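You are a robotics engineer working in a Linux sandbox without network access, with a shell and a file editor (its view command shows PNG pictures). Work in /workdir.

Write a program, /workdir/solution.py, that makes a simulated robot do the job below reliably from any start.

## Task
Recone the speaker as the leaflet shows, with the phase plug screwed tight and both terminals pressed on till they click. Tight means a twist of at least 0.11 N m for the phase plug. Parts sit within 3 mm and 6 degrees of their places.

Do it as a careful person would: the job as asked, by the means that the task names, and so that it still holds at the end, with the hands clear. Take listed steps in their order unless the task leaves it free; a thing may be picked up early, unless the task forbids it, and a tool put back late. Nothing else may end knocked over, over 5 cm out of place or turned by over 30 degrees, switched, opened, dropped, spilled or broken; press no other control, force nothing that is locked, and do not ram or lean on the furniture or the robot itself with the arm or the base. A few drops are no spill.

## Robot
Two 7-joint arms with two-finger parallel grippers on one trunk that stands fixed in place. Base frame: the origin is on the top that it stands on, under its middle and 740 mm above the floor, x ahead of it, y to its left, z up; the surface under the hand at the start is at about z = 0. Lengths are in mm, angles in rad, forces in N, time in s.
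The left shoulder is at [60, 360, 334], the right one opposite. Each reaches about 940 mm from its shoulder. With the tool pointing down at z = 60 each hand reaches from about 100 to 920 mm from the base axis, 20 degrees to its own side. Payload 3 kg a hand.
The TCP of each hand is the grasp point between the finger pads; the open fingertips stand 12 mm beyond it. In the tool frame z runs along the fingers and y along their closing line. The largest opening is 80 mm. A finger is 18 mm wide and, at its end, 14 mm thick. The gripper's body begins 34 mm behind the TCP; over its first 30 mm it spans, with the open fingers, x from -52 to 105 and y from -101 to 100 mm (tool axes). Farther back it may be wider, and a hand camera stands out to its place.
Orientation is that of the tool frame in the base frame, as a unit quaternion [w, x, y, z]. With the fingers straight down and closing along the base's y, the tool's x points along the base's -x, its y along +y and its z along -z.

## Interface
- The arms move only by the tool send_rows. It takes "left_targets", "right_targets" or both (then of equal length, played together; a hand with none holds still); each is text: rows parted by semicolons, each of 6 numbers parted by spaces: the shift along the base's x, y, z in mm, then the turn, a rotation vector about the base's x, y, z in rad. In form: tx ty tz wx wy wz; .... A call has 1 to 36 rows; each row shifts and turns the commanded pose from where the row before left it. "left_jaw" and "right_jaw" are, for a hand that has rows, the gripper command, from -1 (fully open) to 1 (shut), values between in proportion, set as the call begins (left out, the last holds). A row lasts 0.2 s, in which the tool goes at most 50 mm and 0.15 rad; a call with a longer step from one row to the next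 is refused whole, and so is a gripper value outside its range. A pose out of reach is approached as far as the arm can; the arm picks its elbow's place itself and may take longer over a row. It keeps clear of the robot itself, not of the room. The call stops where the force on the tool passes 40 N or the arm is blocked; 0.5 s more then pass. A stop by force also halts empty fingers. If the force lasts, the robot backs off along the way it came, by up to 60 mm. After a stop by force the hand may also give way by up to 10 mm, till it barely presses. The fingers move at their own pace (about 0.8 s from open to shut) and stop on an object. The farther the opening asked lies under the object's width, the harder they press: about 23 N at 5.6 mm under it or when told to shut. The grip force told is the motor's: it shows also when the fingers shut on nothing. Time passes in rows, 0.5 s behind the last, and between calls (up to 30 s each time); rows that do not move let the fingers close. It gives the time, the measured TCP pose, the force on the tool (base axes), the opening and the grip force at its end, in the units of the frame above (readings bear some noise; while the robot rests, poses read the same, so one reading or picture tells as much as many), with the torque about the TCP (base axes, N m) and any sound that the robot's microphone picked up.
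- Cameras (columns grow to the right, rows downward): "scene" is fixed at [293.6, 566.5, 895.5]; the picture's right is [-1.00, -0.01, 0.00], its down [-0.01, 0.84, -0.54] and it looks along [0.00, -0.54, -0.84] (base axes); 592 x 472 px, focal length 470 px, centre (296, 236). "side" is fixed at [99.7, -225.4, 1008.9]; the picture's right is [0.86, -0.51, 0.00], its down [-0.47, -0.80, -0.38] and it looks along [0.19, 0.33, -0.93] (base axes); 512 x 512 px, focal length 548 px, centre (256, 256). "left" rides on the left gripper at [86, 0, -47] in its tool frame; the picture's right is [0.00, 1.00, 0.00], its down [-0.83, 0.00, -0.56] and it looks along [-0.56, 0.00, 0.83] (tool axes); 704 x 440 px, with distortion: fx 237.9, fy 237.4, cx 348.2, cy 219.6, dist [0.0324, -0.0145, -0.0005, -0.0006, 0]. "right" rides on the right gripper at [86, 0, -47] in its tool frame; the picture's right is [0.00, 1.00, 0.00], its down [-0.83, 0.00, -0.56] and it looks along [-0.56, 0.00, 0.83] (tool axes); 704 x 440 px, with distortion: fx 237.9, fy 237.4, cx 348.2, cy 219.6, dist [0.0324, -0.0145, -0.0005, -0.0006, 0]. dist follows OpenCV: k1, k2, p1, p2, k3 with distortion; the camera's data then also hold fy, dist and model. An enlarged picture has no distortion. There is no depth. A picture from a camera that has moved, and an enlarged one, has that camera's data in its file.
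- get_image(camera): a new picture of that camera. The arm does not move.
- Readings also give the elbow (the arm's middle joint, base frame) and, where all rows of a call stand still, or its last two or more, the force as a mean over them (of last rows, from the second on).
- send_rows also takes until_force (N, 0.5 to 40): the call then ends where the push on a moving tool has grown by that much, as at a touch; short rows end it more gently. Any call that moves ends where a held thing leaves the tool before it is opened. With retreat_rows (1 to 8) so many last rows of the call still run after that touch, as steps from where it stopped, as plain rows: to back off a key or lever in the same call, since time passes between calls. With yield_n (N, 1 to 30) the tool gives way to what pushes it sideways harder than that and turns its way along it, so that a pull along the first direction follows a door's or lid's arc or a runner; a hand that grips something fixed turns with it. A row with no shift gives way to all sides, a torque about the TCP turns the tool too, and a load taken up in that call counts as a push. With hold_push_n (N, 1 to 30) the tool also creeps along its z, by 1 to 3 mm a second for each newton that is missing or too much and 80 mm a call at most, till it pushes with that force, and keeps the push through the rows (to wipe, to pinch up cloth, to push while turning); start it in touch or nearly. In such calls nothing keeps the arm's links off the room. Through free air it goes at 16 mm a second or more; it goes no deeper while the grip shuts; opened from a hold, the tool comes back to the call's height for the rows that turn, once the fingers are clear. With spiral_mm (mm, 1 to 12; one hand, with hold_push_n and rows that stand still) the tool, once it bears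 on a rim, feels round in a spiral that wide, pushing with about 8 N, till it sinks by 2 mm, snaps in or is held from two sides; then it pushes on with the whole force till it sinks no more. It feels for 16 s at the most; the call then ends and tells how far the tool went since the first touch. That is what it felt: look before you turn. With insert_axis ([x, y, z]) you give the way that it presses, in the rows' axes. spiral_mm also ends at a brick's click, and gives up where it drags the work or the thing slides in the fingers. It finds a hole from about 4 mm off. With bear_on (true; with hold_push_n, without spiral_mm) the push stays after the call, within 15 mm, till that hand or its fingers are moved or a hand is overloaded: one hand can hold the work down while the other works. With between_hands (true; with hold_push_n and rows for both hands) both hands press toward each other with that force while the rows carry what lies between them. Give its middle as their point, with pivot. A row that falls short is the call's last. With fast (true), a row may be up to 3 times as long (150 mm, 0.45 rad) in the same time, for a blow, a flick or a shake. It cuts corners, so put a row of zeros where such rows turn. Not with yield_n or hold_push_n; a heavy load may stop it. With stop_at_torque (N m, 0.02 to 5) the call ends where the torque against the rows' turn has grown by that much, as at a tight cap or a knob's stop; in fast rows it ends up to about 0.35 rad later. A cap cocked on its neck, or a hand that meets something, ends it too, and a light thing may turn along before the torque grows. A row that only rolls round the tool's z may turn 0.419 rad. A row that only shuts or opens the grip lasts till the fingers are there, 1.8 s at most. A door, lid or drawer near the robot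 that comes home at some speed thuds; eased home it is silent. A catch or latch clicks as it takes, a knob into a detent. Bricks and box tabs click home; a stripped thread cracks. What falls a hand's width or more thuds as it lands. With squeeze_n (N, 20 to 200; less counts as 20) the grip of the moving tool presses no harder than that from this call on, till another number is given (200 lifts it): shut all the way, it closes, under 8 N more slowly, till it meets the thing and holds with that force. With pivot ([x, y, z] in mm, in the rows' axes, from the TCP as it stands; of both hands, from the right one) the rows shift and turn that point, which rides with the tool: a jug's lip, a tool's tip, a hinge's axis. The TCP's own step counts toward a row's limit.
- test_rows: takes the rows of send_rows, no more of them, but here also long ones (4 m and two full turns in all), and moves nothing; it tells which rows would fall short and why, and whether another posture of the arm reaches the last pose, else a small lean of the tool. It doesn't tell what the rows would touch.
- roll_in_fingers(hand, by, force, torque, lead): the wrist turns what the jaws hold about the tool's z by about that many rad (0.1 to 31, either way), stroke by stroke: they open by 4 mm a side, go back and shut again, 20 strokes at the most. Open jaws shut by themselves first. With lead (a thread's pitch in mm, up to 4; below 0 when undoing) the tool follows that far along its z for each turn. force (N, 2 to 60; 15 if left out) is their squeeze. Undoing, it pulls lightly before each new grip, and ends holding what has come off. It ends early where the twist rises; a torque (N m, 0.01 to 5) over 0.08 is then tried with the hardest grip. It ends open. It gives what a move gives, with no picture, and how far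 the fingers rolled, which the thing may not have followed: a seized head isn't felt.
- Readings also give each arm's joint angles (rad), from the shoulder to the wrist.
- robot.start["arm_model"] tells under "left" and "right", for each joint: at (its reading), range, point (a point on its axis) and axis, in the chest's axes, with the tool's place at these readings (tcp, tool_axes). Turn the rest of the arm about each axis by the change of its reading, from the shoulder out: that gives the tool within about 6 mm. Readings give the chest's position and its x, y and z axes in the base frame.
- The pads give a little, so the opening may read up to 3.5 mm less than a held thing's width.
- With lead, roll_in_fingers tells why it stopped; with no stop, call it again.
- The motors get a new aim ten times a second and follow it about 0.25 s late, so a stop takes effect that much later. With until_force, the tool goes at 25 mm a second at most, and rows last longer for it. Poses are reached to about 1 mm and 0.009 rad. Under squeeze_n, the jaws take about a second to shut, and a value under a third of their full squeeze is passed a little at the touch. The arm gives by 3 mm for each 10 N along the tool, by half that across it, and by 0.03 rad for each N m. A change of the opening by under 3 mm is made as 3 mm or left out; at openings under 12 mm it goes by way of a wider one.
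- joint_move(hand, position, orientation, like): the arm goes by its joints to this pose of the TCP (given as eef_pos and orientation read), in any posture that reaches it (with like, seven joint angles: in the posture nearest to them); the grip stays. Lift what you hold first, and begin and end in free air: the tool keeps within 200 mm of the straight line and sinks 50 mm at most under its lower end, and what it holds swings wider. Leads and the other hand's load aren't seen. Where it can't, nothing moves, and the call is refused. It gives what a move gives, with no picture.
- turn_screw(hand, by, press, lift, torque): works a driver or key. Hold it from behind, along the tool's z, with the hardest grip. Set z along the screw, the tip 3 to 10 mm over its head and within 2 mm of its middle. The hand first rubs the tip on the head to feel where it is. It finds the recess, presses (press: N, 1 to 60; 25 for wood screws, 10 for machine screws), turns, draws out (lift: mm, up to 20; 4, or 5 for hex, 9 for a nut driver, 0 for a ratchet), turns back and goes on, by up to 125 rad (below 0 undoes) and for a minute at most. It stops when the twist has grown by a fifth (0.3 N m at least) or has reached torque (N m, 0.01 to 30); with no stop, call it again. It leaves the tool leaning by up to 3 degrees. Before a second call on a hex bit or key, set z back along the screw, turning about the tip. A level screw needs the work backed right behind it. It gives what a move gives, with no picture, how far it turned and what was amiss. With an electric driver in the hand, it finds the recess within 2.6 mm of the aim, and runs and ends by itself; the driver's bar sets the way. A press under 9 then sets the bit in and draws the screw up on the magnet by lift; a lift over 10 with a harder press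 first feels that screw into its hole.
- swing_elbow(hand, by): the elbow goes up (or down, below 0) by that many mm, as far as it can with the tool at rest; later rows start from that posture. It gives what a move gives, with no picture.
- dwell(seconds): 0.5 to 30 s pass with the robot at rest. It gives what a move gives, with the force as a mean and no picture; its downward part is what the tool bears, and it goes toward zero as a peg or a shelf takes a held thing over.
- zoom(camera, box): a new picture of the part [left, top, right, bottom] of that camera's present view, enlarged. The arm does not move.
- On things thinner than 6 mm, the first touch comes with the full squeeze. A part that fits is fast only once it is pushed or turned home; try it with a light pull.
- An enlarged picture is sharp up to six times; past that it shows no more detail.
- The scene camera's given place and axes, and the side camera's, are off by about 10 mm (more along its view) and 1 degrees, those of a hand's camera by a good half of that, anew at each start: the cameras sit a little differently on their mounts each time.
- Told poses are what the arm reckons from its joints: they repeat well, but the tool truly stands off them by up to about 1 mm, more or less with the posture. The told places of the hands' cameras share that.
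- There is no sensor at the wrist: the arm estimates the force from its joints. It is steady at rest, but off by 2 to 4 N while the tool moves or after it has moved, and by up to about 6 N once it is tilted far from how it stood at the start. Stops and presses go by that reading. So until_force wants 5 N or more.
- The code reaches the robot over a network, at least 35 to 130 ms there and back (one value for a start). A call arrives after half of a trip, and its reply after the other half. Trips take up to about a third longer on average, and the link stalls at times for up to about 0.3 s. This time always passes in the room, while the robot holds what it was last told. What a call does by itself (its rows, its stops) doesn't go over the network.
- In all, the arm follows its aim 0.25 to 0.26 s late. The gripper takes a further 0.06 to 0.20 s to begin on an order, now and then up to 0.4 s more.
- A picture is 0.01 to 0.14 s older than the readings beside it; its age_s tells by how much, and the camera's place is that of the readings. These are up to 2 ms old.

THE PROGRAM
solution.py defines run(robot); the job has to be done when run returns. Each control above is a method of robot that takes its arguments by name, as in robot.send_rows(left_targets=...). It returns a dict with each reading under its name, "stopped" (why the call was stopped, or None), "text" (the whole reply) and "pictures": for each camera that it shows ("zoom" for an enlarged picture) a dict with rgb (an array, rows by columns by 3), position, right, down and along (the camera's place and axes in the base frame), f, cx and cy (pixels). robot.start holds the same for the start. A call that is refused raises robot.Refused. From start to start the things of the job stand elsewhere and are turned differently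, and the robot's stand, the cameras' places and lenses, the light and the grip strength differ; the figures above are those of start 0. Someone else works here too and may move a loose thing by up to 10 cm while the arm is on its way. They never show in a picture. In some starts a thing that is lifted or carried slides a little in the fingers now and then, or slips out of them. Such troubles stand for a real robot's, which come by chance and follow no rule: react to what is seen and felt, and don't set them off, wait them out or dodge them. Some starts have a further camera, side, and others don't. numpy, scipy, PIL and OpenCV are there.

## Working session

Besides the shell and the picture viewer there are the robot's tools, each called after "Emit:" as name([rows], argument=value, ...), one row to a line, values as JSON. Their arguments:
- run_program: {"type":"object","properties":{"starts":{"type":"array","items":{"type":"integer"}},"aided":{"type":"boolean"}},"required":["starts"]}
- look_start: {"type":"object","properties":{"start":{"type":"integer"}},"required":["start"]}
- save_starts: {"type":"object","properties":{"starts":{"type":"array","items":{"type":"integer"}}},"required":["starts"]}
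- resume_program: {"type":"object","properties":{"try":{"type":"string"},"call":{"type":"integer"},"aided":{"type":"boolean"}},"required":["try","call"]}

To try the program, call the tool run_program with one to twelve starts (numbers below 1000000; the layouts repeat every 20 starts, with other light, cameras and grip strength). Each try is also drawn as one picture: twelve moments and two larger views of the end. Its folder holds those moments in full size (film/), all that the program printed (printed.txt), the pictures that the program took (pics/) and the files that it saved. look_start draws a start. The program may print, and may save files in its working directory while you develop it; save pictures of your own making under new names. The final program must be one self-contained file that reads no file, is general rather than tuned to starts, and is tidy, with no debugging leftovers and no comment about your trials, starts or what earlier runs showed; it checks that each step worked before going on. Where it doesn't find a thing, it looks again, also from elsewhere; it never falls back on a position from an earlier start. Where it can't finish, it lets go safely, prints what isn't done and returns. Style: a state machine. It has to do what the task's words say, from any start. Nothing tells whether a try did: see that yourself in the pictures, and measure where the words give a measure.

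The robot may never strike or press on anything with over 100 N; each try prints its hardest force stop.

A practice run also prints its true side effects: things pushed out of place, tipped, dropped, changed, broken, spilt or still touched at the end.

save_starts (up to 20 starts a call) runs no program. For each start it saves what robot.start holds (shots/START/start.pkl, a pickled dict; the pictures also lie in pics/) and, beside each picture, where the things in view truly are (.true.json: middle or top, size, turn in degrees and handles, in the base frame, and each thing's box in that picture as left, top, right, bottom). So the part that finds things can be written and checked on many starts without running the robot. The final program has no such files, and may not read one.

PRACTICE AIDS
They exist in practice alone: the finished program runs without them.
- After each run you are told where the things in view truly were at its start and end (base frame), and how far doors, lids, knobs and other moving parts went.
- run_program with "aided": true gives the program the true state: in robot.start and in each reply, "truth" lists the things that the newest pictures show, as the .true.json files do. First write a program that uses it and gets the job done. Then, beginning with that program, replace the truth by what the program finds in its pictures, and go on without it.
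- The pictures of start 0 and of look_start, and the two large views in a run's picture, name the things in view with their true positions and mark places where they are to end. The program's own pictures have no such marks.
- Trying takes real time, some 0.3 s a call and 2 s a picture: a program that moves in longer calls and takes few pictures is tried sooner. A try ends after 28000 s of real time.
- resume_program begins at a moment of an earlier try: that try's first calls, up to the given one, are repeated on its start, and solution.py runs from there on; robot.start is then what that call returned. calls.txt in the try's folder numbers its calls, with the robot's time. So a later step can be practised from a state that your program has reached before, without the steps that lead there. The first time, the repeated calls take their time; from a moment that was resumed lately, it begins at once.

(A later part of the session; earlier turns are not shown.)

View /workdir/v/m0.png

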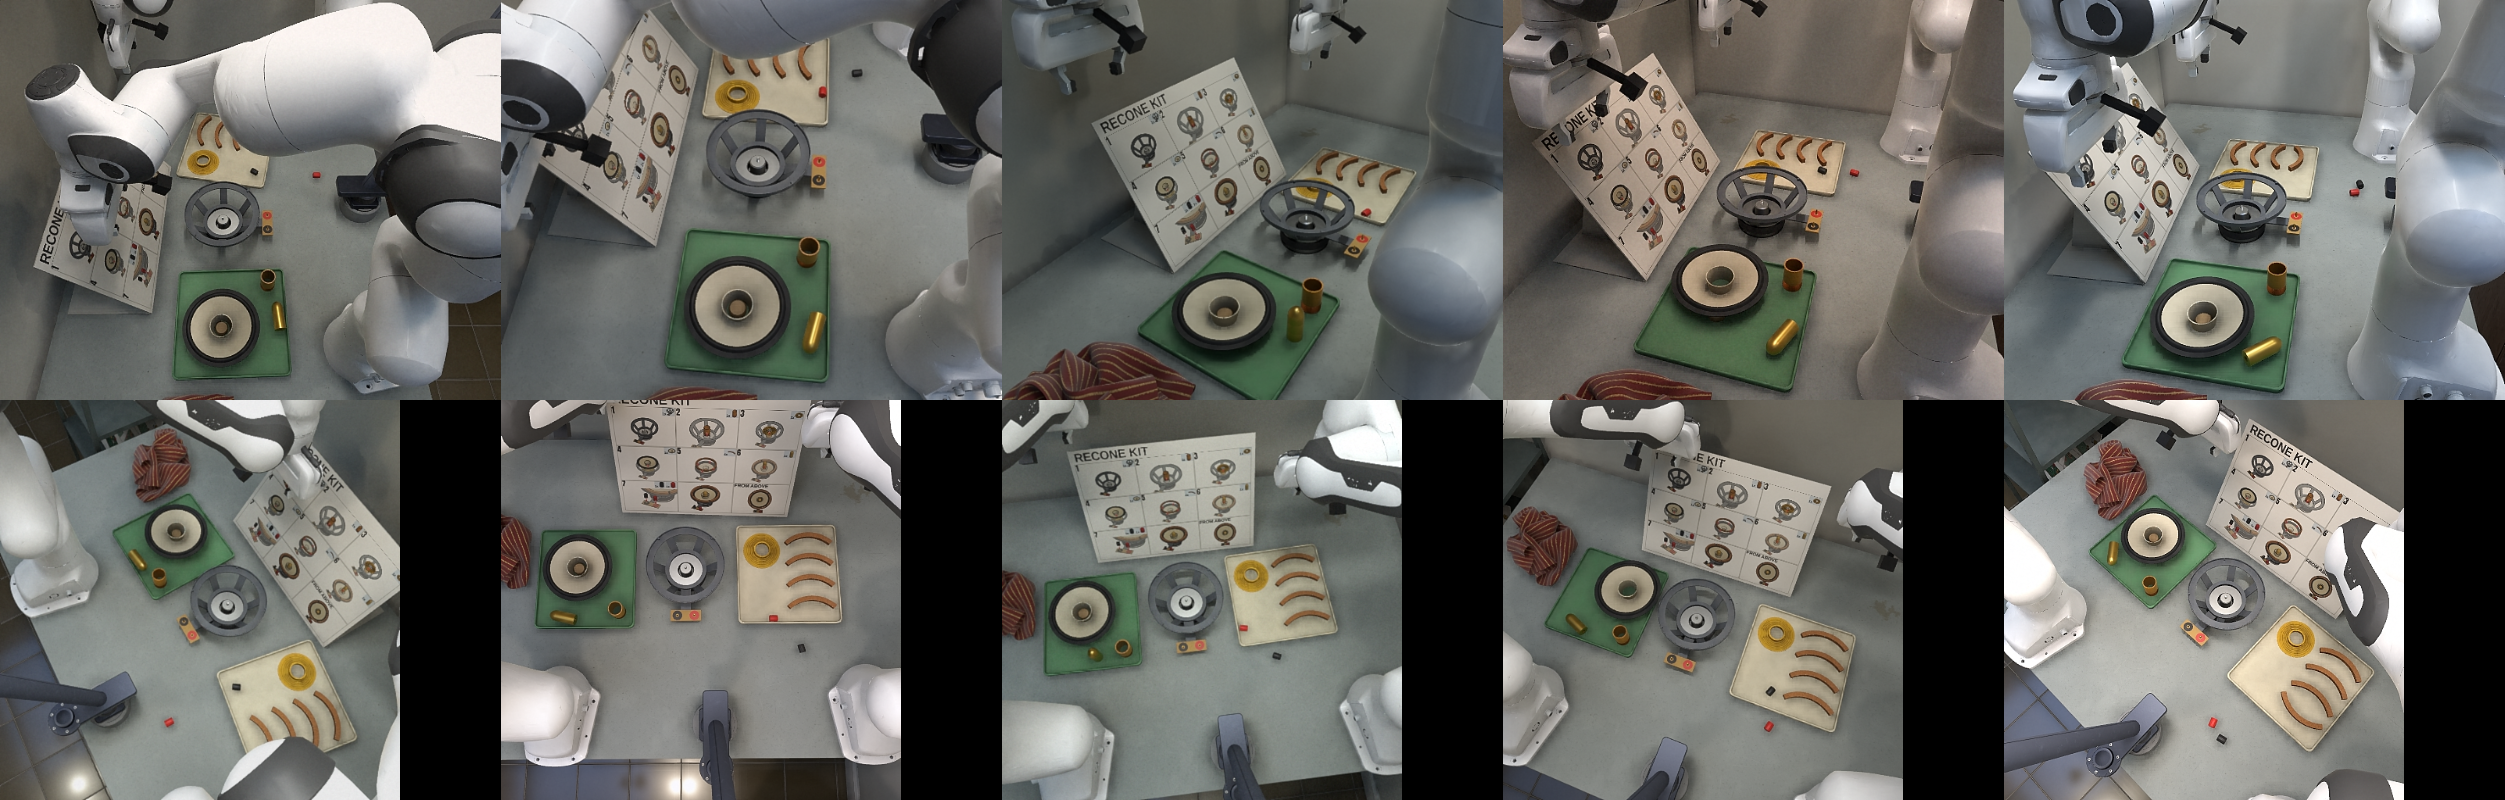

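View /workdir/v/m2.png

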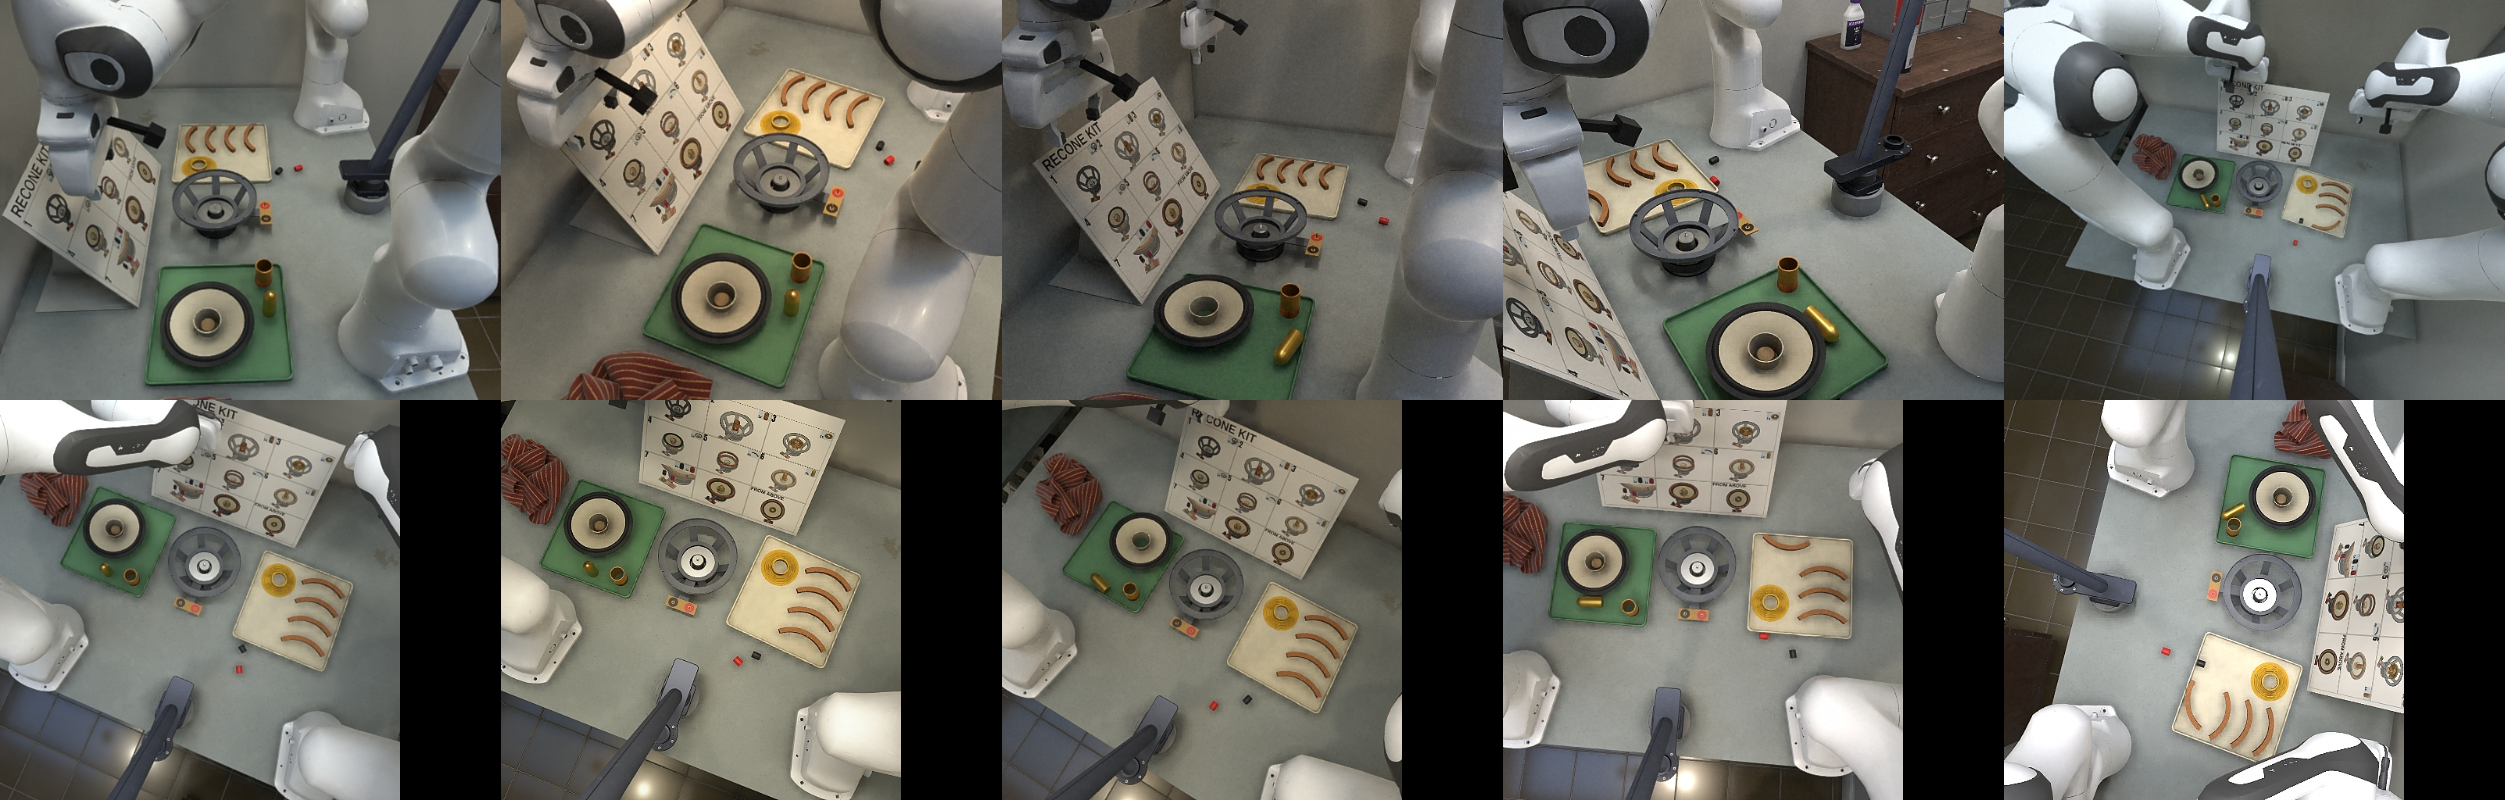

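```bash
cd /workdir && cat > solution.py <<'E'
import numpy as np, cv2, pickle
from scipy.spatial.transform import Rotation as Rot
def proj(p,P):
    d=np.array(P,float)-p['position']
    z=d@p['along']
    return np.array([p['cx']+p['f']*(d@p['right'])/z,p['cy']+p['f']*(d@p['down'])/z])
def run(robot):
    s=robot.start
    print([k for k in s], dir(robot))
    r=robot.send_rows(left_targets=';'.join(['0 25 10 0 0 0']*10), right_targets=';'.join(['0 -10 10 0 0 0']*10))
    print(r['text'], list(r['pictures']))
    p=s['pictures']['side']
    r=robot.get_image(camera='side'); print(r['text'])
    for y in (150,15,-120):
        for x,z in ((670,200),(610,120),(550,50)):
            u=proj(p,(x,y,z))
            u=np.clip(u,43,512-43)
            r=robot.zoom(camera='side',box=[int(u[0]-43),int(u[1]-43),int(u[0]+43),int(u[1]+43)])
    print(r['text'], {k:(v.shape if k=='rgb' else v) for k,v in r['pictures']['zoom'].items()})
    for P in ((340,65,50),(240,65,50),(367,328,20),(250,228,30),(246,360,18),(414,-124,11),(388,-240,11),(200,-180,10)):
        u=proj(p,P)
        r=robot.zoom(camera='side',box=[int(u[0]-55),int(u[1]-55),int(u[0]+55),int(u[1]+55)])
E
```

```text
(no output)
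```

Emit:
run_program(starts=[1], aided=true)

```text
start 1: the program ran to its end; ended at 4 s after 19 calls; force stops 0; side effects: none; picture: runs/002_start1/film.png
truly, at the start (base frame, mm): voice coil middle [260.0, 228.0, 30.0], turned -90.0 degrees; yellow spider middle [414.0, -124.0, 11.0], turned -90.0 degrees; paper cone middle [367.0, 328.0, 20.0], turned -90.0 degrees; cork gasket middle [442.0, -240.0, 11.0], turned -90.0 degrees; cork gasket middle [388.0, -240.0, 11.0], turned -90.0 degrees; cork gasket middle [334.0, -240.0, 11.0], turned -90.0 degrees; cork gasket middle [280.0, -240.0, 11.0], turned -90.0 degrees; phase plug middle [246.0, 360.0, 18.0], turned 75.0 degrees; red terminal middle [241.0, -145.0, 13.0], turned 179.0 degrees; black terminal middle [169.0, -210.0, 8.0], turned 104.0 degrees; recone leaflet middle [607.0, 15.0, 133.0], turned -92.0 degrees; cream parts tray middle [354.0, -186.0, 7.0], turned -90.0 degrees; green parts tray middle [345.0, 310.0, 9.0], turned -90.0 degrees; speaker basket middle [340.0, 65.0, 43.0], turned -90.0 degrees; red grille cloth middle [436.0, 557.0, 21.0], its own corners [[453.0, 646.0, 1.0], [517.0, 549.0, 1.0], [337.0, 503.0, 1.0], [368.0, 551.0, 37.0]], 23% lying open
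truly, at the end (base frame, mm): voice coil middle [260.0, 228.0, 30.0], turned -90.0 degrees; yellow spider middle [414.0, -124.0, 11.0], turned -90.0 degrees; paper cone middle [367.0, 328.0, 20.0], turned -90.0 degrees; cork gasket middle [442.0, -240.0, 11.0], turned -90.0 degrees; cork gasket middle [388.0, -240.0, 11.0], turned -90.0 degrees; cork gasket middle [334.0, -240.0, 11.0], turned -90.0 degrees; cork gasket middle [280.0, -240.0, 11.0], turned -90.0 degrees; phase plug middle [246.0, 360.0, 18.0], turned 75.0 degrees; red terminal middle [241.0, -145.0, 13.0], turned 179.0 degrees; black terminal middle [169.0, -210.0, 8.0], turned 104.0 degrees; red grille cloth middle [436.0, 557.0, 21.0], its own corners [[453.0, 646.0, 1.0], [517.0, 549.0, 1.0], [337.0, 503.0, 1.0], [368.0, 551.0, 37.0]], 23% lying open
['stopped', 'text', 't', 'left_eef_pos', 'left_orientation', 'left_force', 'left_wrist_torque', 'left_opening', 'left_grasp_force', 'left_joint angles', 'left_elbow', 'right_eef_pos', 'right_orientation', 'right_force', 'right_wrist_torque', 'right_opening', 'right_grasp_force', 'right_joint angles', 'right_elbow', 'chest position', 'chest axes', 'truth', 'pictures', 'arm_model'] ['Refused', '__class__', '__delattr__', '__dict__', '__dir__', '__doc__', '__eq__', '__firstlineno__', '__format__', '__ge__', '__getattr__', '__getattribute__', '__getstate__', '__gt__', '__hash__', '__init__', '__init_subclass__', '__le__', '__lt__', '__module__', '__ne__', '__new__', '__reduce__', '__reduce_ex__', '__repr__', '__setattr__', '__sizeof__', '__static_attributes__', '__str__', '__subclasshook__', '__weakref__', '_answer', '_n', 'start']
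t: 2.6
left_eef_pos: [621.9, 524.3, 375.3]
left_orientation: [0.0, 0.0, 1.0, -0.001]
left_force: [0.4, -0.3, 0.6]
left_wrist_torque: [0.04, -0.18, -0.1]
left_opening: 79.9
left_grasp_force: 0.1
left_joint angles: [-0.154, 0.087, -0.136, 1.848, 0.014, 1.208, -0.295]
left_elbow: [166.0, 388.0, 641.9]
right_eef_pos: [470.3, -332.8, 467.7]
right_orientation: [0.0, 0.001, 1.0, 0.001]
right_force: [-0.1, 1.7, 0.8]
right_wrist_torque: [-0.06, 0.04, -0.07]
right_opening: 79.9
right_grasp_force: 0.0
right_joint angles: [0.019, -0.468, 0.037, 2.196, 0.019, 1.414, 0.051]
right_elbow: [-8.9, -358.1, 652.8]
left joints allow a turn about the tool's z of: [3.316, -2.269]
right joints allow a turn about the tool's z of: [3.142, -4.712]
the right wrist leant on something, up to 17 N
chest position: [-0.0, 0.1, 334.0]
chest axes: [[1.0, -0.0001, 0.0002], [0.0001, 1.0, 0.0001], [-0.0002, -0.0001, 1.0]] []
taken
5.95 times; it has an f, cx and cy of its own {'position': array([  84.5,   35.4, 1017.3]), 'right': array([-0.0071, -1.    ,  0.    ]), 'down': array([-0.9781,  0.0069, -0.2082]), 'along': array([ 0.2081, -0.0015, -0.9781]), 'f': 3189.4, 'cx': -208.4, 'cy': 1035.9, 'age_s': 0.098, 'rgb': (512, 512, 3)}
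```

```bash
cd /workdir && ls runs/002_start1 runs/002_start1/*/ && cat runs/002_start1/calls.txt | cut -c1-200 && python3 -c "
import cv2,glob,numpy as np
f=sorted(glob.glob('runs/002_start1/pics/*zoom*.png'))
print(len(f))
im=[cv2.resize(cv2.imread(x),(512,512)) for x in f]
cv2.imwrite('v/leaf.png',np.vstack([np.hstack([im[c*3+r] for c in range(3)]) for r in range(3)]))
cv2.imwrite('v/parts.png',np.vstack([np.hstack(im[9:13]),np.hstack(im[13:17])]))
"
```

```text
runs/002_start1:
calls.txt
film
film.png
pics
printed.txt
solution.py

runs/002_start1/film/:
00_0s.png
01_0s.png
02_0s.png
03_0s.png
04_0s.png
05_0s.png
06_4s.png
07_4s.png
08_4s.png
09_4s.png
10_4s.png
11_4s.png

runs/002_start1/pics/:
000_left.json
000_left.png
000_right.json
000_right.png
000_scene.json
000_scene.png
000_side.json
000_side.png
002_side.json
002_side.png
003_zoom.json
003_zoom.png
004_zoom.json
004_zoom.png
005_zoom.json
005_zoom.png
006_zoom.json
006_zoom.png
007_zoom.json
007_zoom.png
008_zoom.json
008_zoom.png
009_zoom.json
009_zoom.png
010_zoom.json
010_zoom.png
011_zoom.json
011_zoom.png
012_zoom.json
012_zoom.png
013_zoom.json
013_zoom.png
014_zoom.json
014_zoom.png
015_zoom.json
015_zoom.png
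016_zoom.json
016_zoom.png
017_zoom.json
017_zoom.png
018_zoom.json
018_zoom.png
019_zoom.json
019_zoom.png
1 2.6 s send_rows
2 2.6 s get_image
3 2.7 s zoom
4 2.7 s zoom
5 2.8 s zoom
6 2.8 s zoom
7 2.9 s zoom
8 3.0 s zoom
9 3.0 s zoom
10 3.1 s zoom
11 3.1 s zoom
12 3.2 s zoom
13 3.2 s zoom
14 3.3 s zoom
15 3.3 s zoom
16 3.4 s zoom
17 3.4 s zoom
18 3.5 s zoom
19 3.5 s zoom
17
```

View /workdir/v/leaf.png

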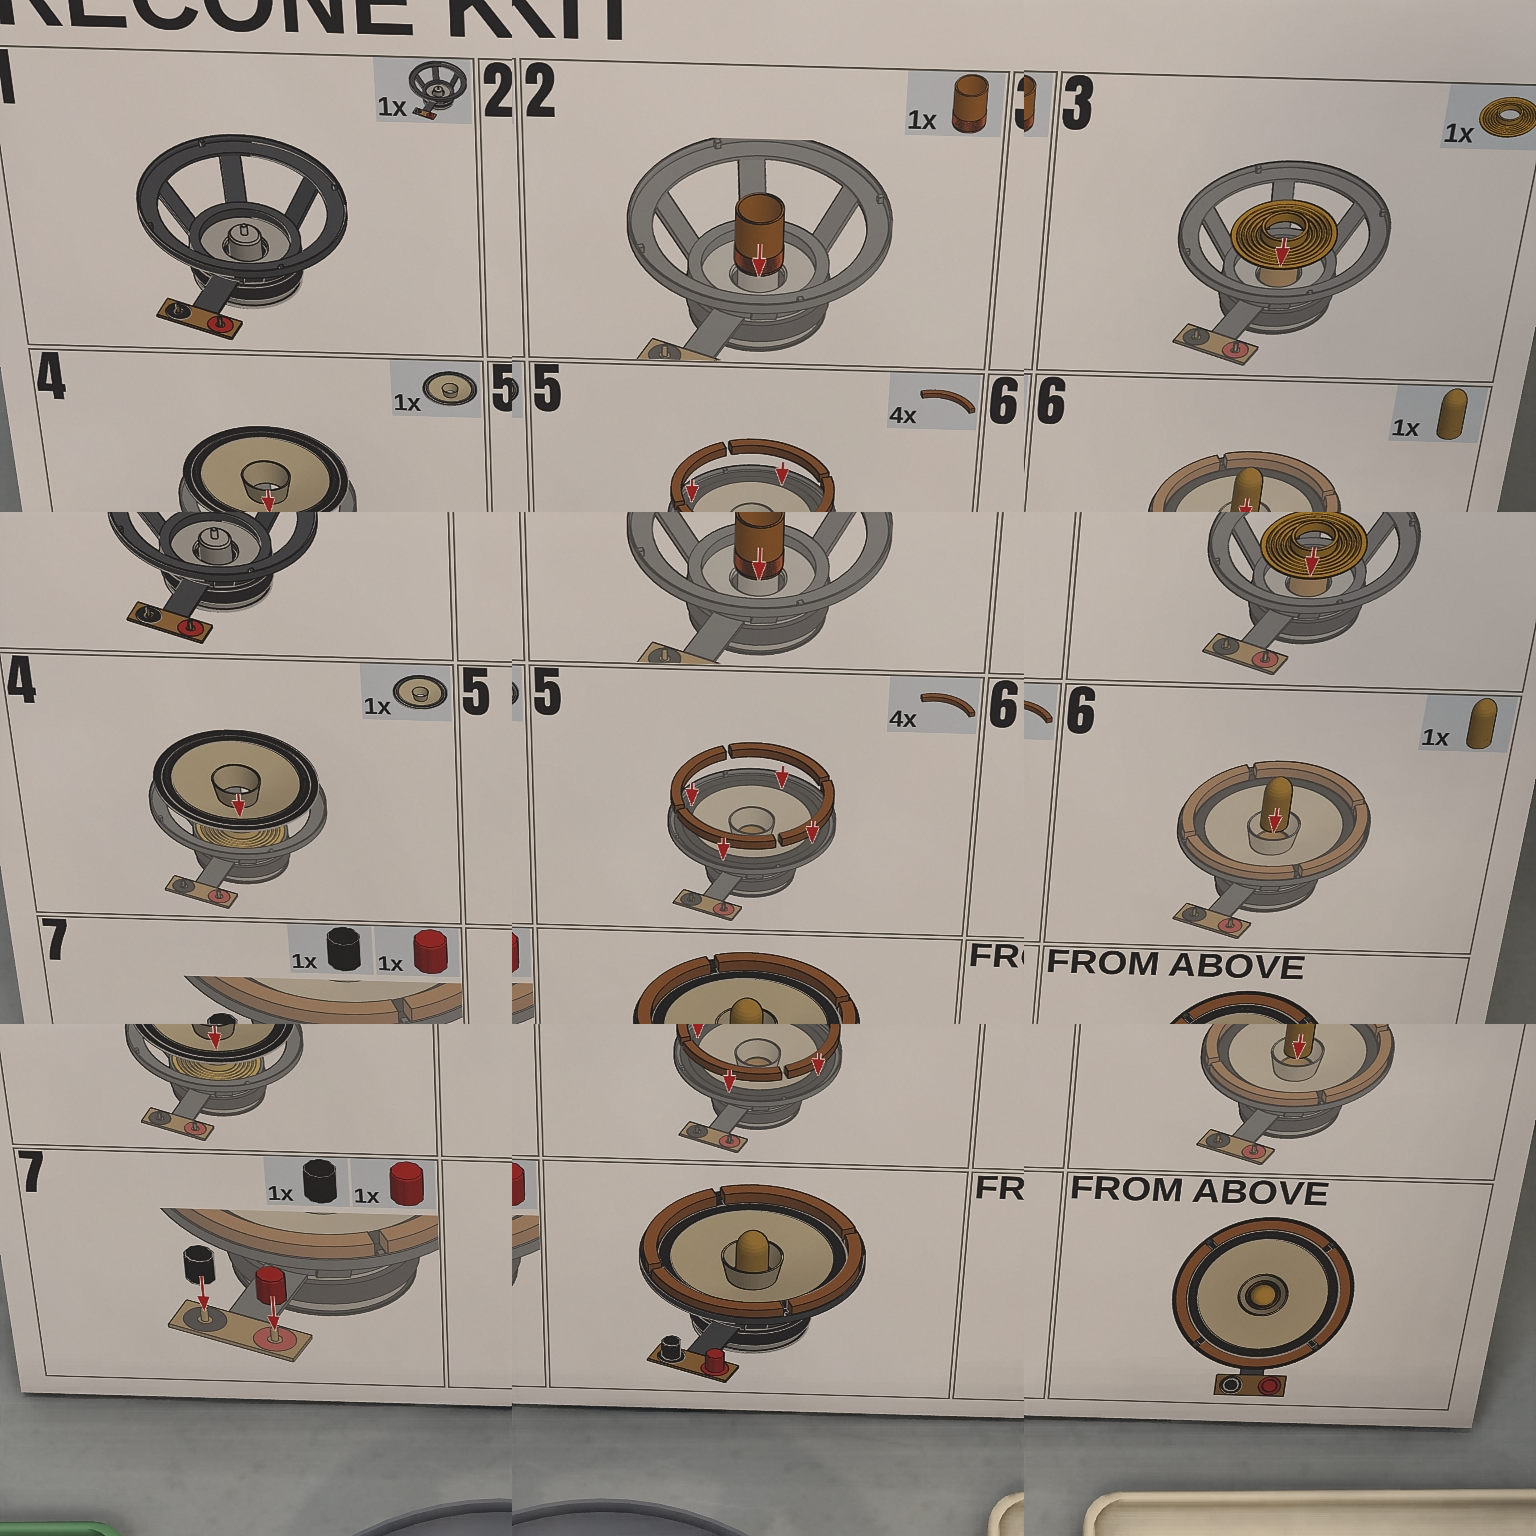

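View /workdir/v/parts.png

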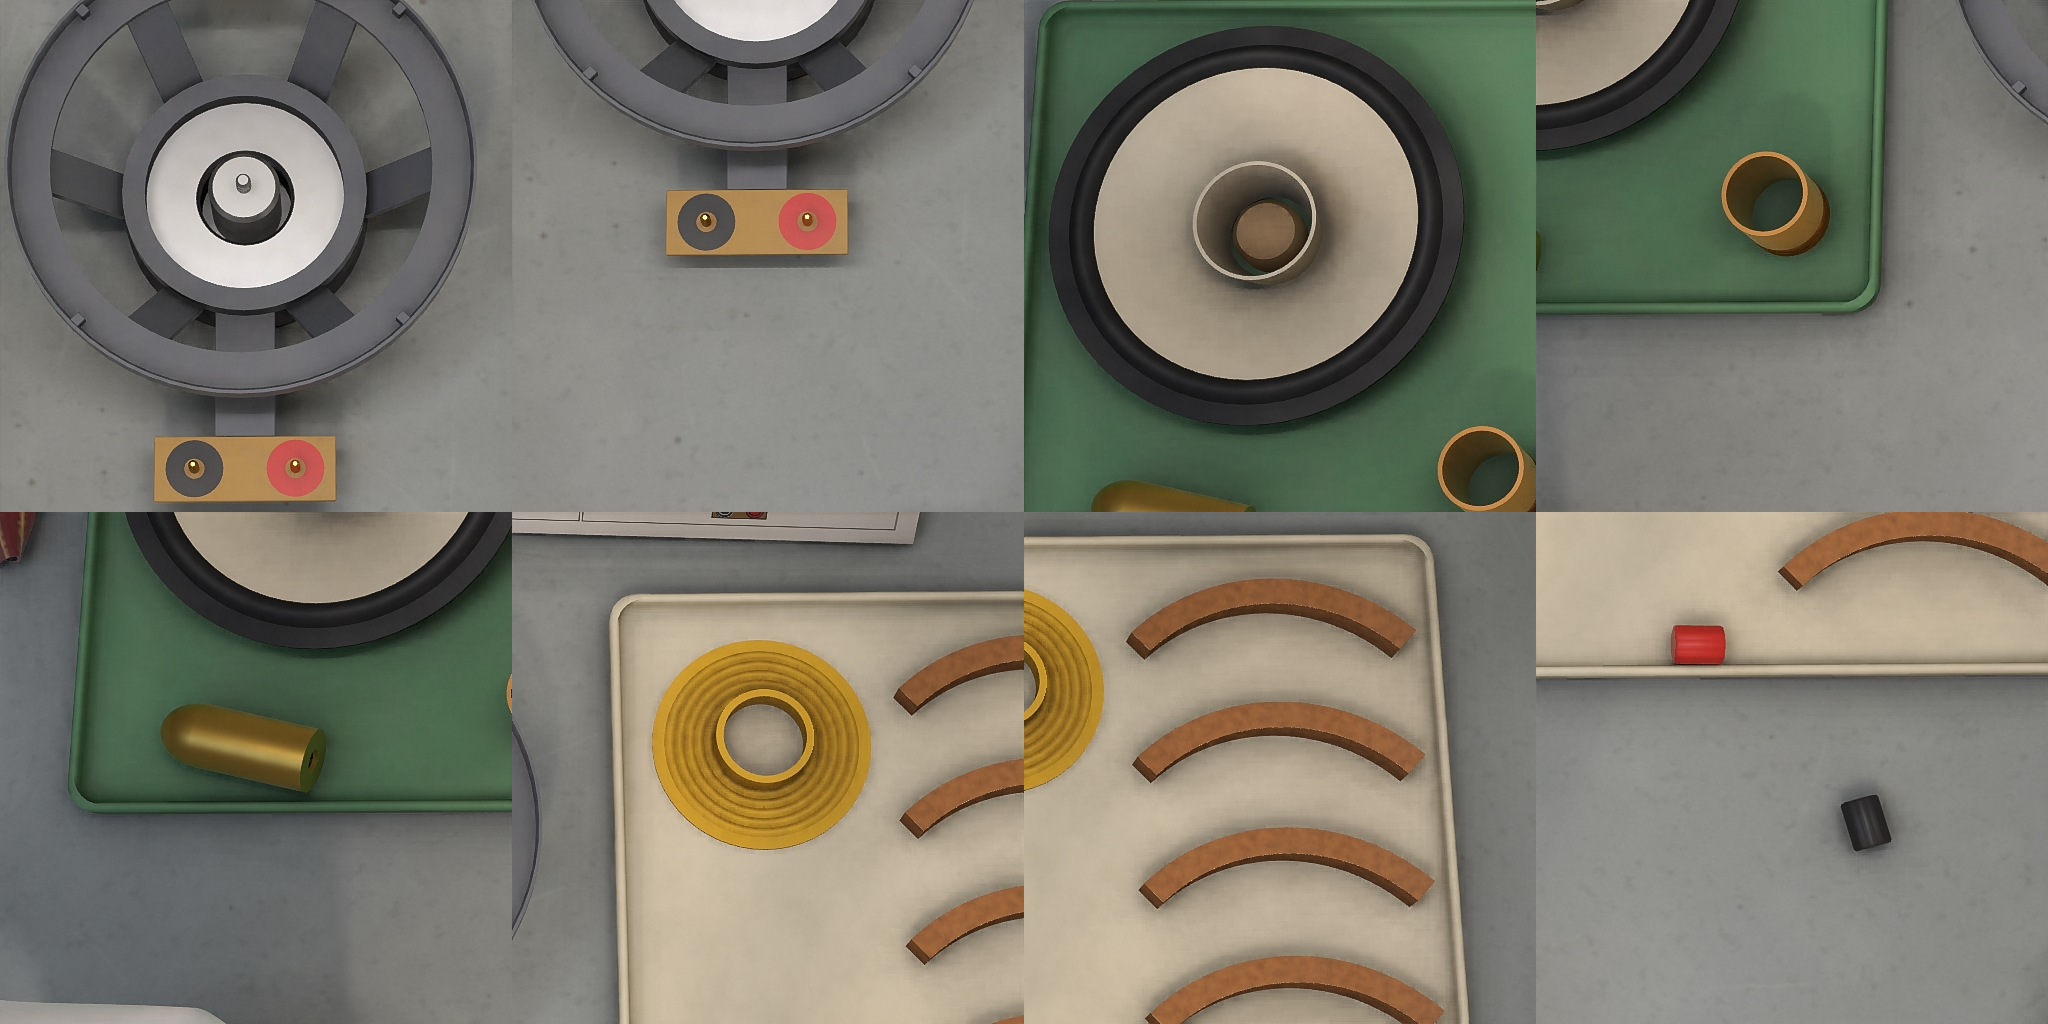

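View /workdir/runs/002_start1/film.png

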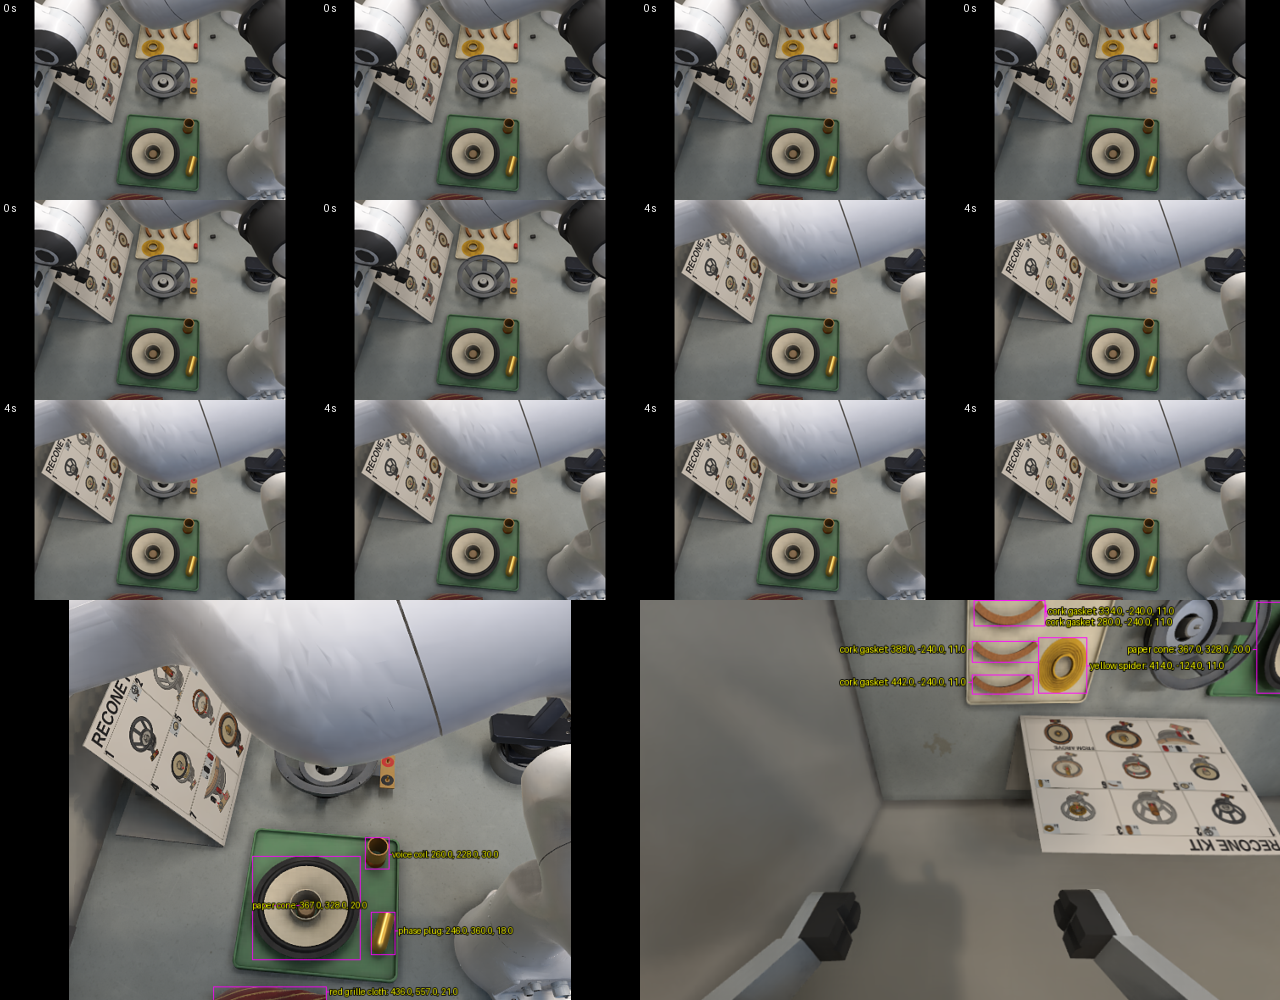

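```bash
cd /workdir && mkdir -p dev && cat > dev/xlib.py <<'E'
import numpy as np, cv2, pickle, math
from scipy.spatial.transform import Rotation as Rot
np.set_printoptions(precision=2, suppress=True, linewidth=200)
def quatR(q): return Rot.from_quat([q[1],q[2],q[3],q[0]]).as_matrix()
def Rz(a): return Rot.from_rotvec([0,0,a]).as_matrix()
def Ry(a): return Rot.from_rotvec([0,a,0]).as_matrix()
def down(yaw,tilt=0.):
    # tilt>0: camera high (tool leans so that it points away from the camera side)
    return Rz(yaw)@Ry(tilt)@np.diag([-1.,1,-1])
CAMP=np.array([86,0,-47.]); 
class X:
    def __init__(s,robot):
        s.robot=robot; s.r=robot.start; s.log=[]
    def pose(s,h): return np.array(s.r[h+'_eef_pos'],float), quatR(s.r[h+'_orientation'])
    def call(s,name,**k):
        r=getattr(s.robot,name)(**k)
        if 'left_eef_pos' in r: s.r=r
        extra=[l for l in r['text'].split('\n') if not l.startswith(('t:','left_','right_','chest','left joints','right joints'))]
        if extra and name not in('zoom','get_image'): print('   !',name,extra, r.get('stopped'))
        return r
    def move(s,h,p,R=None,step=30,rstep=.12,jaw=None,**k):
        p0,R0=s.pose(h)
        R=R0 if R is None else R
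        d=np.array(p,float)-p0; w=Rot.from_matrix(R@R0.T).as_rotvec()
        n=max(1,int(math.ceil(max(np.linalg.norm(d)/step,np.linalg.norm(w)/rstep))))
        row=' '.join('%.4f'%x for x in np.r_[d,w]/n)
        while n>0:
            m=min(n,36); n-=m
            a={h+'_targets':';'.join([row]*m)}
            if jaw is not None: a[h+'_jaw']=1-jaw/40.
            r=s.call('send_rows',**a,**k)
            if r['stopped']: break
        p1,R1=s.pose(h)
        print('move',h,np.array(p,float),'err',p1-p,Rot.from_matrix(R1@R.T).as_rotvec()*1000,'F',r[h+'_force'],'op',r[h+'_opening'],r[h+'_grasp_force'],'t',r['t'])
        return r
    def campix(s,h,P):
        p,R=s.pose(h)
        d=R.T@(np.array(P,float)-p)-CAMP
        z=d@[-.562,0,.827]
        return np.array([348+238*d[1]/z,220+238*(d@[-.827,0,-.562])/z]),z
    def shot(s,h,P,size,tag='',aspect=1.6):
        u,z=s.campix(h,P)
        hh=size/z*238/2; w=hh*aspect
        u=np.clip(u,[w,hh],[704-w,440-hh])
        r=s.call('zoom',camera=h,box=[int(u[0]-w),int(u[1]-hh),int(u[0]+w),int(u[1]+hh)])
        pic=r['pictures']['zoom']
        print('shot',tag,r['text'],pic['rgb'].shape,pic['f'],pic['cx'],pic['cy'])
        s.log.append(dict(tag=tag,hand=h,pose=s.pose(h),pic=pic,opening=s.r[h+'_opening']))
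    def full(s,h,tag=''):
        r=s.call('get_image',camera=h)
        s.log.append(dict(tag=tag,hand=h,pose=s.pose(h) if h in('left','right') else None,pic=r['pictures'][h]))
    def save(s): pickle.dump(s.log,open('log.pkl','wb'))
    def viewpose(s,P,yaw,elev,dist):
        # camera axis through P, looking down by elev
        R=down(yaw,elev-math.radians(55.8))
        al=R@np.array([-.562,0,.827])
        return np.array(P,float)-al*dist-R@CAMP,R
E
cat > dev/e1.py <<'E'
def run(robot):
    x=X(robot); D=math.radians
    B=np.array([340,65,50.])
    x.move('right',[470,-300,330],down(0))
    x.move('left',[450,250,330],down(0))
    for yaw,el,dist in ((0,56,230),(0,85,230),(-50,56,230),(-90,56,230),(-90,35,230),(-140,56,230),(-45,35,260),(40,56,230)):
        p,R=x.viewpose(B,D(yaw),D(el),dist)
        x.move('left',p,R)
        x.full('left','full')
        x.shot('left',B+[-15,0,0],220,'basket')
        x.shot('left',B,95,'pole')
        x.shot('left',[228,65,45],70,'board')
    x.save()
E
cat dev/xlib.py dev/e1.py > solution.py
```

```text
(no output)
```

Emit:
run_program(starts=[1], aided=true)

```text
start 1: the program ran to its end; ended at 24 s after 42 calls; force stops 0; side effects: none; picture: runs/003_start1/film.png
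truly, at the start (base frame, mm): voice coil middle [260.0, 228.0, 30.0], turned -90.0 degrees; yellow spider middle [414.0, -124.0, 11.0], turned -90.0 degrees; paper cone middle [367.0, 328.0, 20.0], turned -90.0 degrees; cork gasket middle [442.0, -240.0, 11.0], turned -90.0 degrees; cork gasket middle [388.0, -240.0, 11.0], turned -90.0 degrees; cork gasket middle [334.0, -240.0, 11.0], turned -90.0 degrees; cork gasket middle [280.0, -240.0, 11.0], turned -90.0 degrees; phase plug middle [246.0, 360.0, 18.0], turned 75.0 degrees; red terminal middle [241.0, -145.0, 13.0], turned 179.0 degrees; black terminal middle [169.0, -210.0, 8.0], turned 104.0 degrees; recone leaflet middle [607.0, 15.0, 133.0], turned -92.0 degrees; cream parts tray middle [354.0, -186.0, 7.0], turned -90.0 degrees; green parts tray middle [345.0, 310.0, 9.0], turned -90.0 degrees; speaker basket middle [340.0, 65.0, 43.0], turned -90.0 degrees; red grille cloth middle [436.0, 557.0, 21.0], its own corners [[453.0, 646.0, 1.0], [517.0, 549.0, 1.0], [337.0, 503.0, 1.0], [368.0, 551.0, 37.0]], 23% lying open
truly, at the end (base frame, mm): voice coil middle [260.0, 228.0, 30.0], turned -90.0 degrees; yellow spider middle [414.0, -124.0, 11.0], turned -90.0 degrees; paper cone middle [367.0, 328.0, 20.0], turned -90.0 degrees; cork gasket middle [442.0, -240.0, 11.0], turned -90.0 degrees; cork gasket middle [388.0, -240.0, 11.0], turned -90.0 degrees; cork gasket middle [334.0, -240.0, 11.0], turned -90.0 degrees; cork gasket middle [280.0, -240.0, 11.0], turned -90.0 degrees; phase plug middle [246.0, 360.0, 18.0], turned 75.0 degrees; red terminal middle [241.0, -145.0, 13.0], turned 179.0 degrees; black terminal middle [169.0, -210.0, 8.0], turned 104.0 degrees; speaker basket middle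 [340.0, 65.0, 43.0], turned -90.0 degrees; cream parts tray middle [354.0, -186.0, 7.0], turned -90.0 degrees; recone leaflet middle [607.0, 15.0, 133.0], turned -92.0 degrees; green parts tray middle [345.0, 310.0, 9.0], turned -90.0 degrees
53.0 923.6
move left [312.51  97.76 193.36] err [-0.41  0.24 -0.56] [-0.86 -3.09 -0.96] F [-0.3, 0.6, 0.8] op 79.9 0.0 t 10.1
shot basket 1.90 times; it has an f, cx and cy of its own (442, 704, 3) 453.1 375.8 235.7
shot pole 4.50 times; it has an f, cx and cy of its own (442, 704, 3) 1070.4 354.9 218.9
shot board 5.15 times; it has an f, cx and cy of its own (442, 704, 3) 1226.2 891.7 612.3
move left [340.   107.76 193.36] err [ 0.6  -0.36  0.04] [ 0.75  1.42 -1.41] F [-0.9, 0.2, 1.0] op 79.9 0.2 t 12.1
shot basket 1.95 times; it has an f, cx and cy of its own (442, 704, 3) 463.0 382.9 221.7
shot pole 4.47 times; it has an f, cx and cy of its own (442, 704, 3) 1063.7 357.2 223.3
shot board 6.22 times; it has an f, cx and cy of its own (442, 704, 3) 1480.4 1060.6 239.8
move left [340.   156.3  168.51] err [ 0.3  -0.1   1.09] [-2.37 -1.14  1.65] F [0.2, -1.0, 0.8] op 79.9 0.0 t 13.6
shot basket 1.95 times; it has an f, cx and cy of its own (442, 704, 3) 465.0 383.0 222.6
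shot pole 4.50 times; it has an f, cx and cy of its own (442, 704, 3) 1070.4 359.4 227.8
shot board 6.14 times; it has an f, cx and cy of its own (442, 704, 3) 1460.0 1053.9 254.8
move left [372.76  92.49 193.36] err [ 0.34 -0.19 -0.56] [ 4.25 -3.48  4.2 ] F [0.2, 0.0, 1.0] op 79.9 0.0 t 16.0
shot basket 2.00 times; it has an f, cx and cy of its own (442, 704, 3) 475.4 372.2 200.1
shot pole 4.47 times; it has an f, cx and cy of its own (442, 704, 3) 1063.7 357.2 214.2
shot board 7.49 times; it has an f, cx and cy of its own (442, 704, 3) 1781.9 814.5 -219.2
   ! send_rows ['left hand out of reach, approached as far as the arm can: row 13 (row 13: joint 4 at its end (1 is at the shoulder); short by 8.0 mm and 0.087 rad)'] None
move left [258.07 146.93 185.72] err [ 21.83 -11.53   0.88] [  81.     -4.22 -303.63] F [-0.6, -0.5, 1.6] op 79.9 0.1 t 19.7
shot basket 2.02 times; it has an f, cx and cy of its own (442, 704, 3) 479.6 351.9 241.7
shot pole 4.74 times; it has an f, cx and cy of its own (442, 704, 3) 1128.6 291.5 249.6
shot board 5.40 times; it has an f, cx and cy of its own (442, 704, 3) 1284.3 891.7 465.9
move left [307.24  37.51 193.36] err [ 0.16 -0.51  0.24] [-2.88 -0.28  4.2 ] F [-0.3, -0.9, 1.6] op 79.9 0.1 t 23.7
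shot basket 1.90 times; it has an f, cx and cy of its own (442, 704, 3) 451.2 332.5 238.5
shot pole 4.50 times; it has an f, cx and cy of its own (442, 704, 3) 1070.4 350.5 218.9
shot board 4.94 times; it has an f, cx and cy of its own (442, 704, 3) 1174.2 -98.6 678.5
```

```bash
cd /workdir; ls runs/003_start1; grep -v shot runs/003_start1/printed.txt | head -8; cat > dev/mont.py <<'E'
import sys,pickle,cv2,numpy as np
def mont(ims,cols,out,scale=1.0):
    h=max(i.shape[0] for i in ims); w=max(i.shape[1] for i in ims)
    ims=[np.pad(i,((0,h-i.shape[0]),(0,w-i.shape[1]),(0,0))) for i in ims]
    while len(ims)%cols: ims.append(np.zeros_like(ims[0]))
    M=np.vstack([np.hstack(ims[i:i+cols]) for i in range(0,len(ims),cols)])
    if scale!=1: M=cv2.resize(M,None,fx=scale,fy=scale,interpolation=cv2.INTER_AREA)
    cv2.imwrite(out,M[:,:,::-1])
if __name__=='__main__':
    L=pickle.load(open(sys.argv[1],'rb'))
    idx=eval(sys.argv[2])
    mont([L[i]['pic']['rgb'] for i in idx],int(sys.argv[3]),'v/m.png',float(sys.argv[4]) if len(sys.argv)>4 else 1)
E
python3 dev/mont.py runs/003_start1/log.pkl "[4,5,6,7,17,18,19,25,26]" 3
```

```text
calls.txt
film
film.png
log.pkl
pics
printed.txt
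solution.py
move right [ 470. -300.  330.] err [-0.5  0.8 -0.5] [4. 2. 0.] F [-0.4, 2.9, 0.5] op 79.9 0.1 t 1.2
move left [450. 250. 330.] err [-0.7  0.  -0.5] [ 0. -4.  2.] F [-0.1, -0.4, 0.8] op 79.9 0.1 t 3.1
move left [297.24  65.   193.36] err [-0.14 -0.5   0.24] [ 3.99  2.51 -4.01] F [-0.4, 0.0, 0.1] op 79.9 0.0 t 5.7
move left [372.1   65.   196.12] err [0.7  0.6  0.48] [-5.81  4.09  1.51] F [-0.2, -0.5, 1.9] op 79.9 0.0 t 7.5
move left [312.51  97.76 193.36] err [-0.41  0.24 -0.56] [-0.86 -3.09 -0.96] F [-0.3, 0.6, 0.8] op 79.9 0.0 t 10.1
move left [340.   107.76 193.36] err [ 0.6  -0.36  0.04] [ 0.75  1.42 -1.41] F [-0.9, 0.2, 1.0] op 79.9 0.2 t 12.1
move left [340.   156.3  168.51] err [ 0.3  -0.1   1.09] [-2.37 -1.14  1.65] F [0.2, -1.0, 0.8] op 79.9 0.0 t 13.6
move left [372.76  92.49 193.36] err [ 0.34 -0.19 -0.56] [ 4.25 -3.48  4.2 ] F [0.2, 0.0, 1.0] op 79.9 0.0 t 16.0
```

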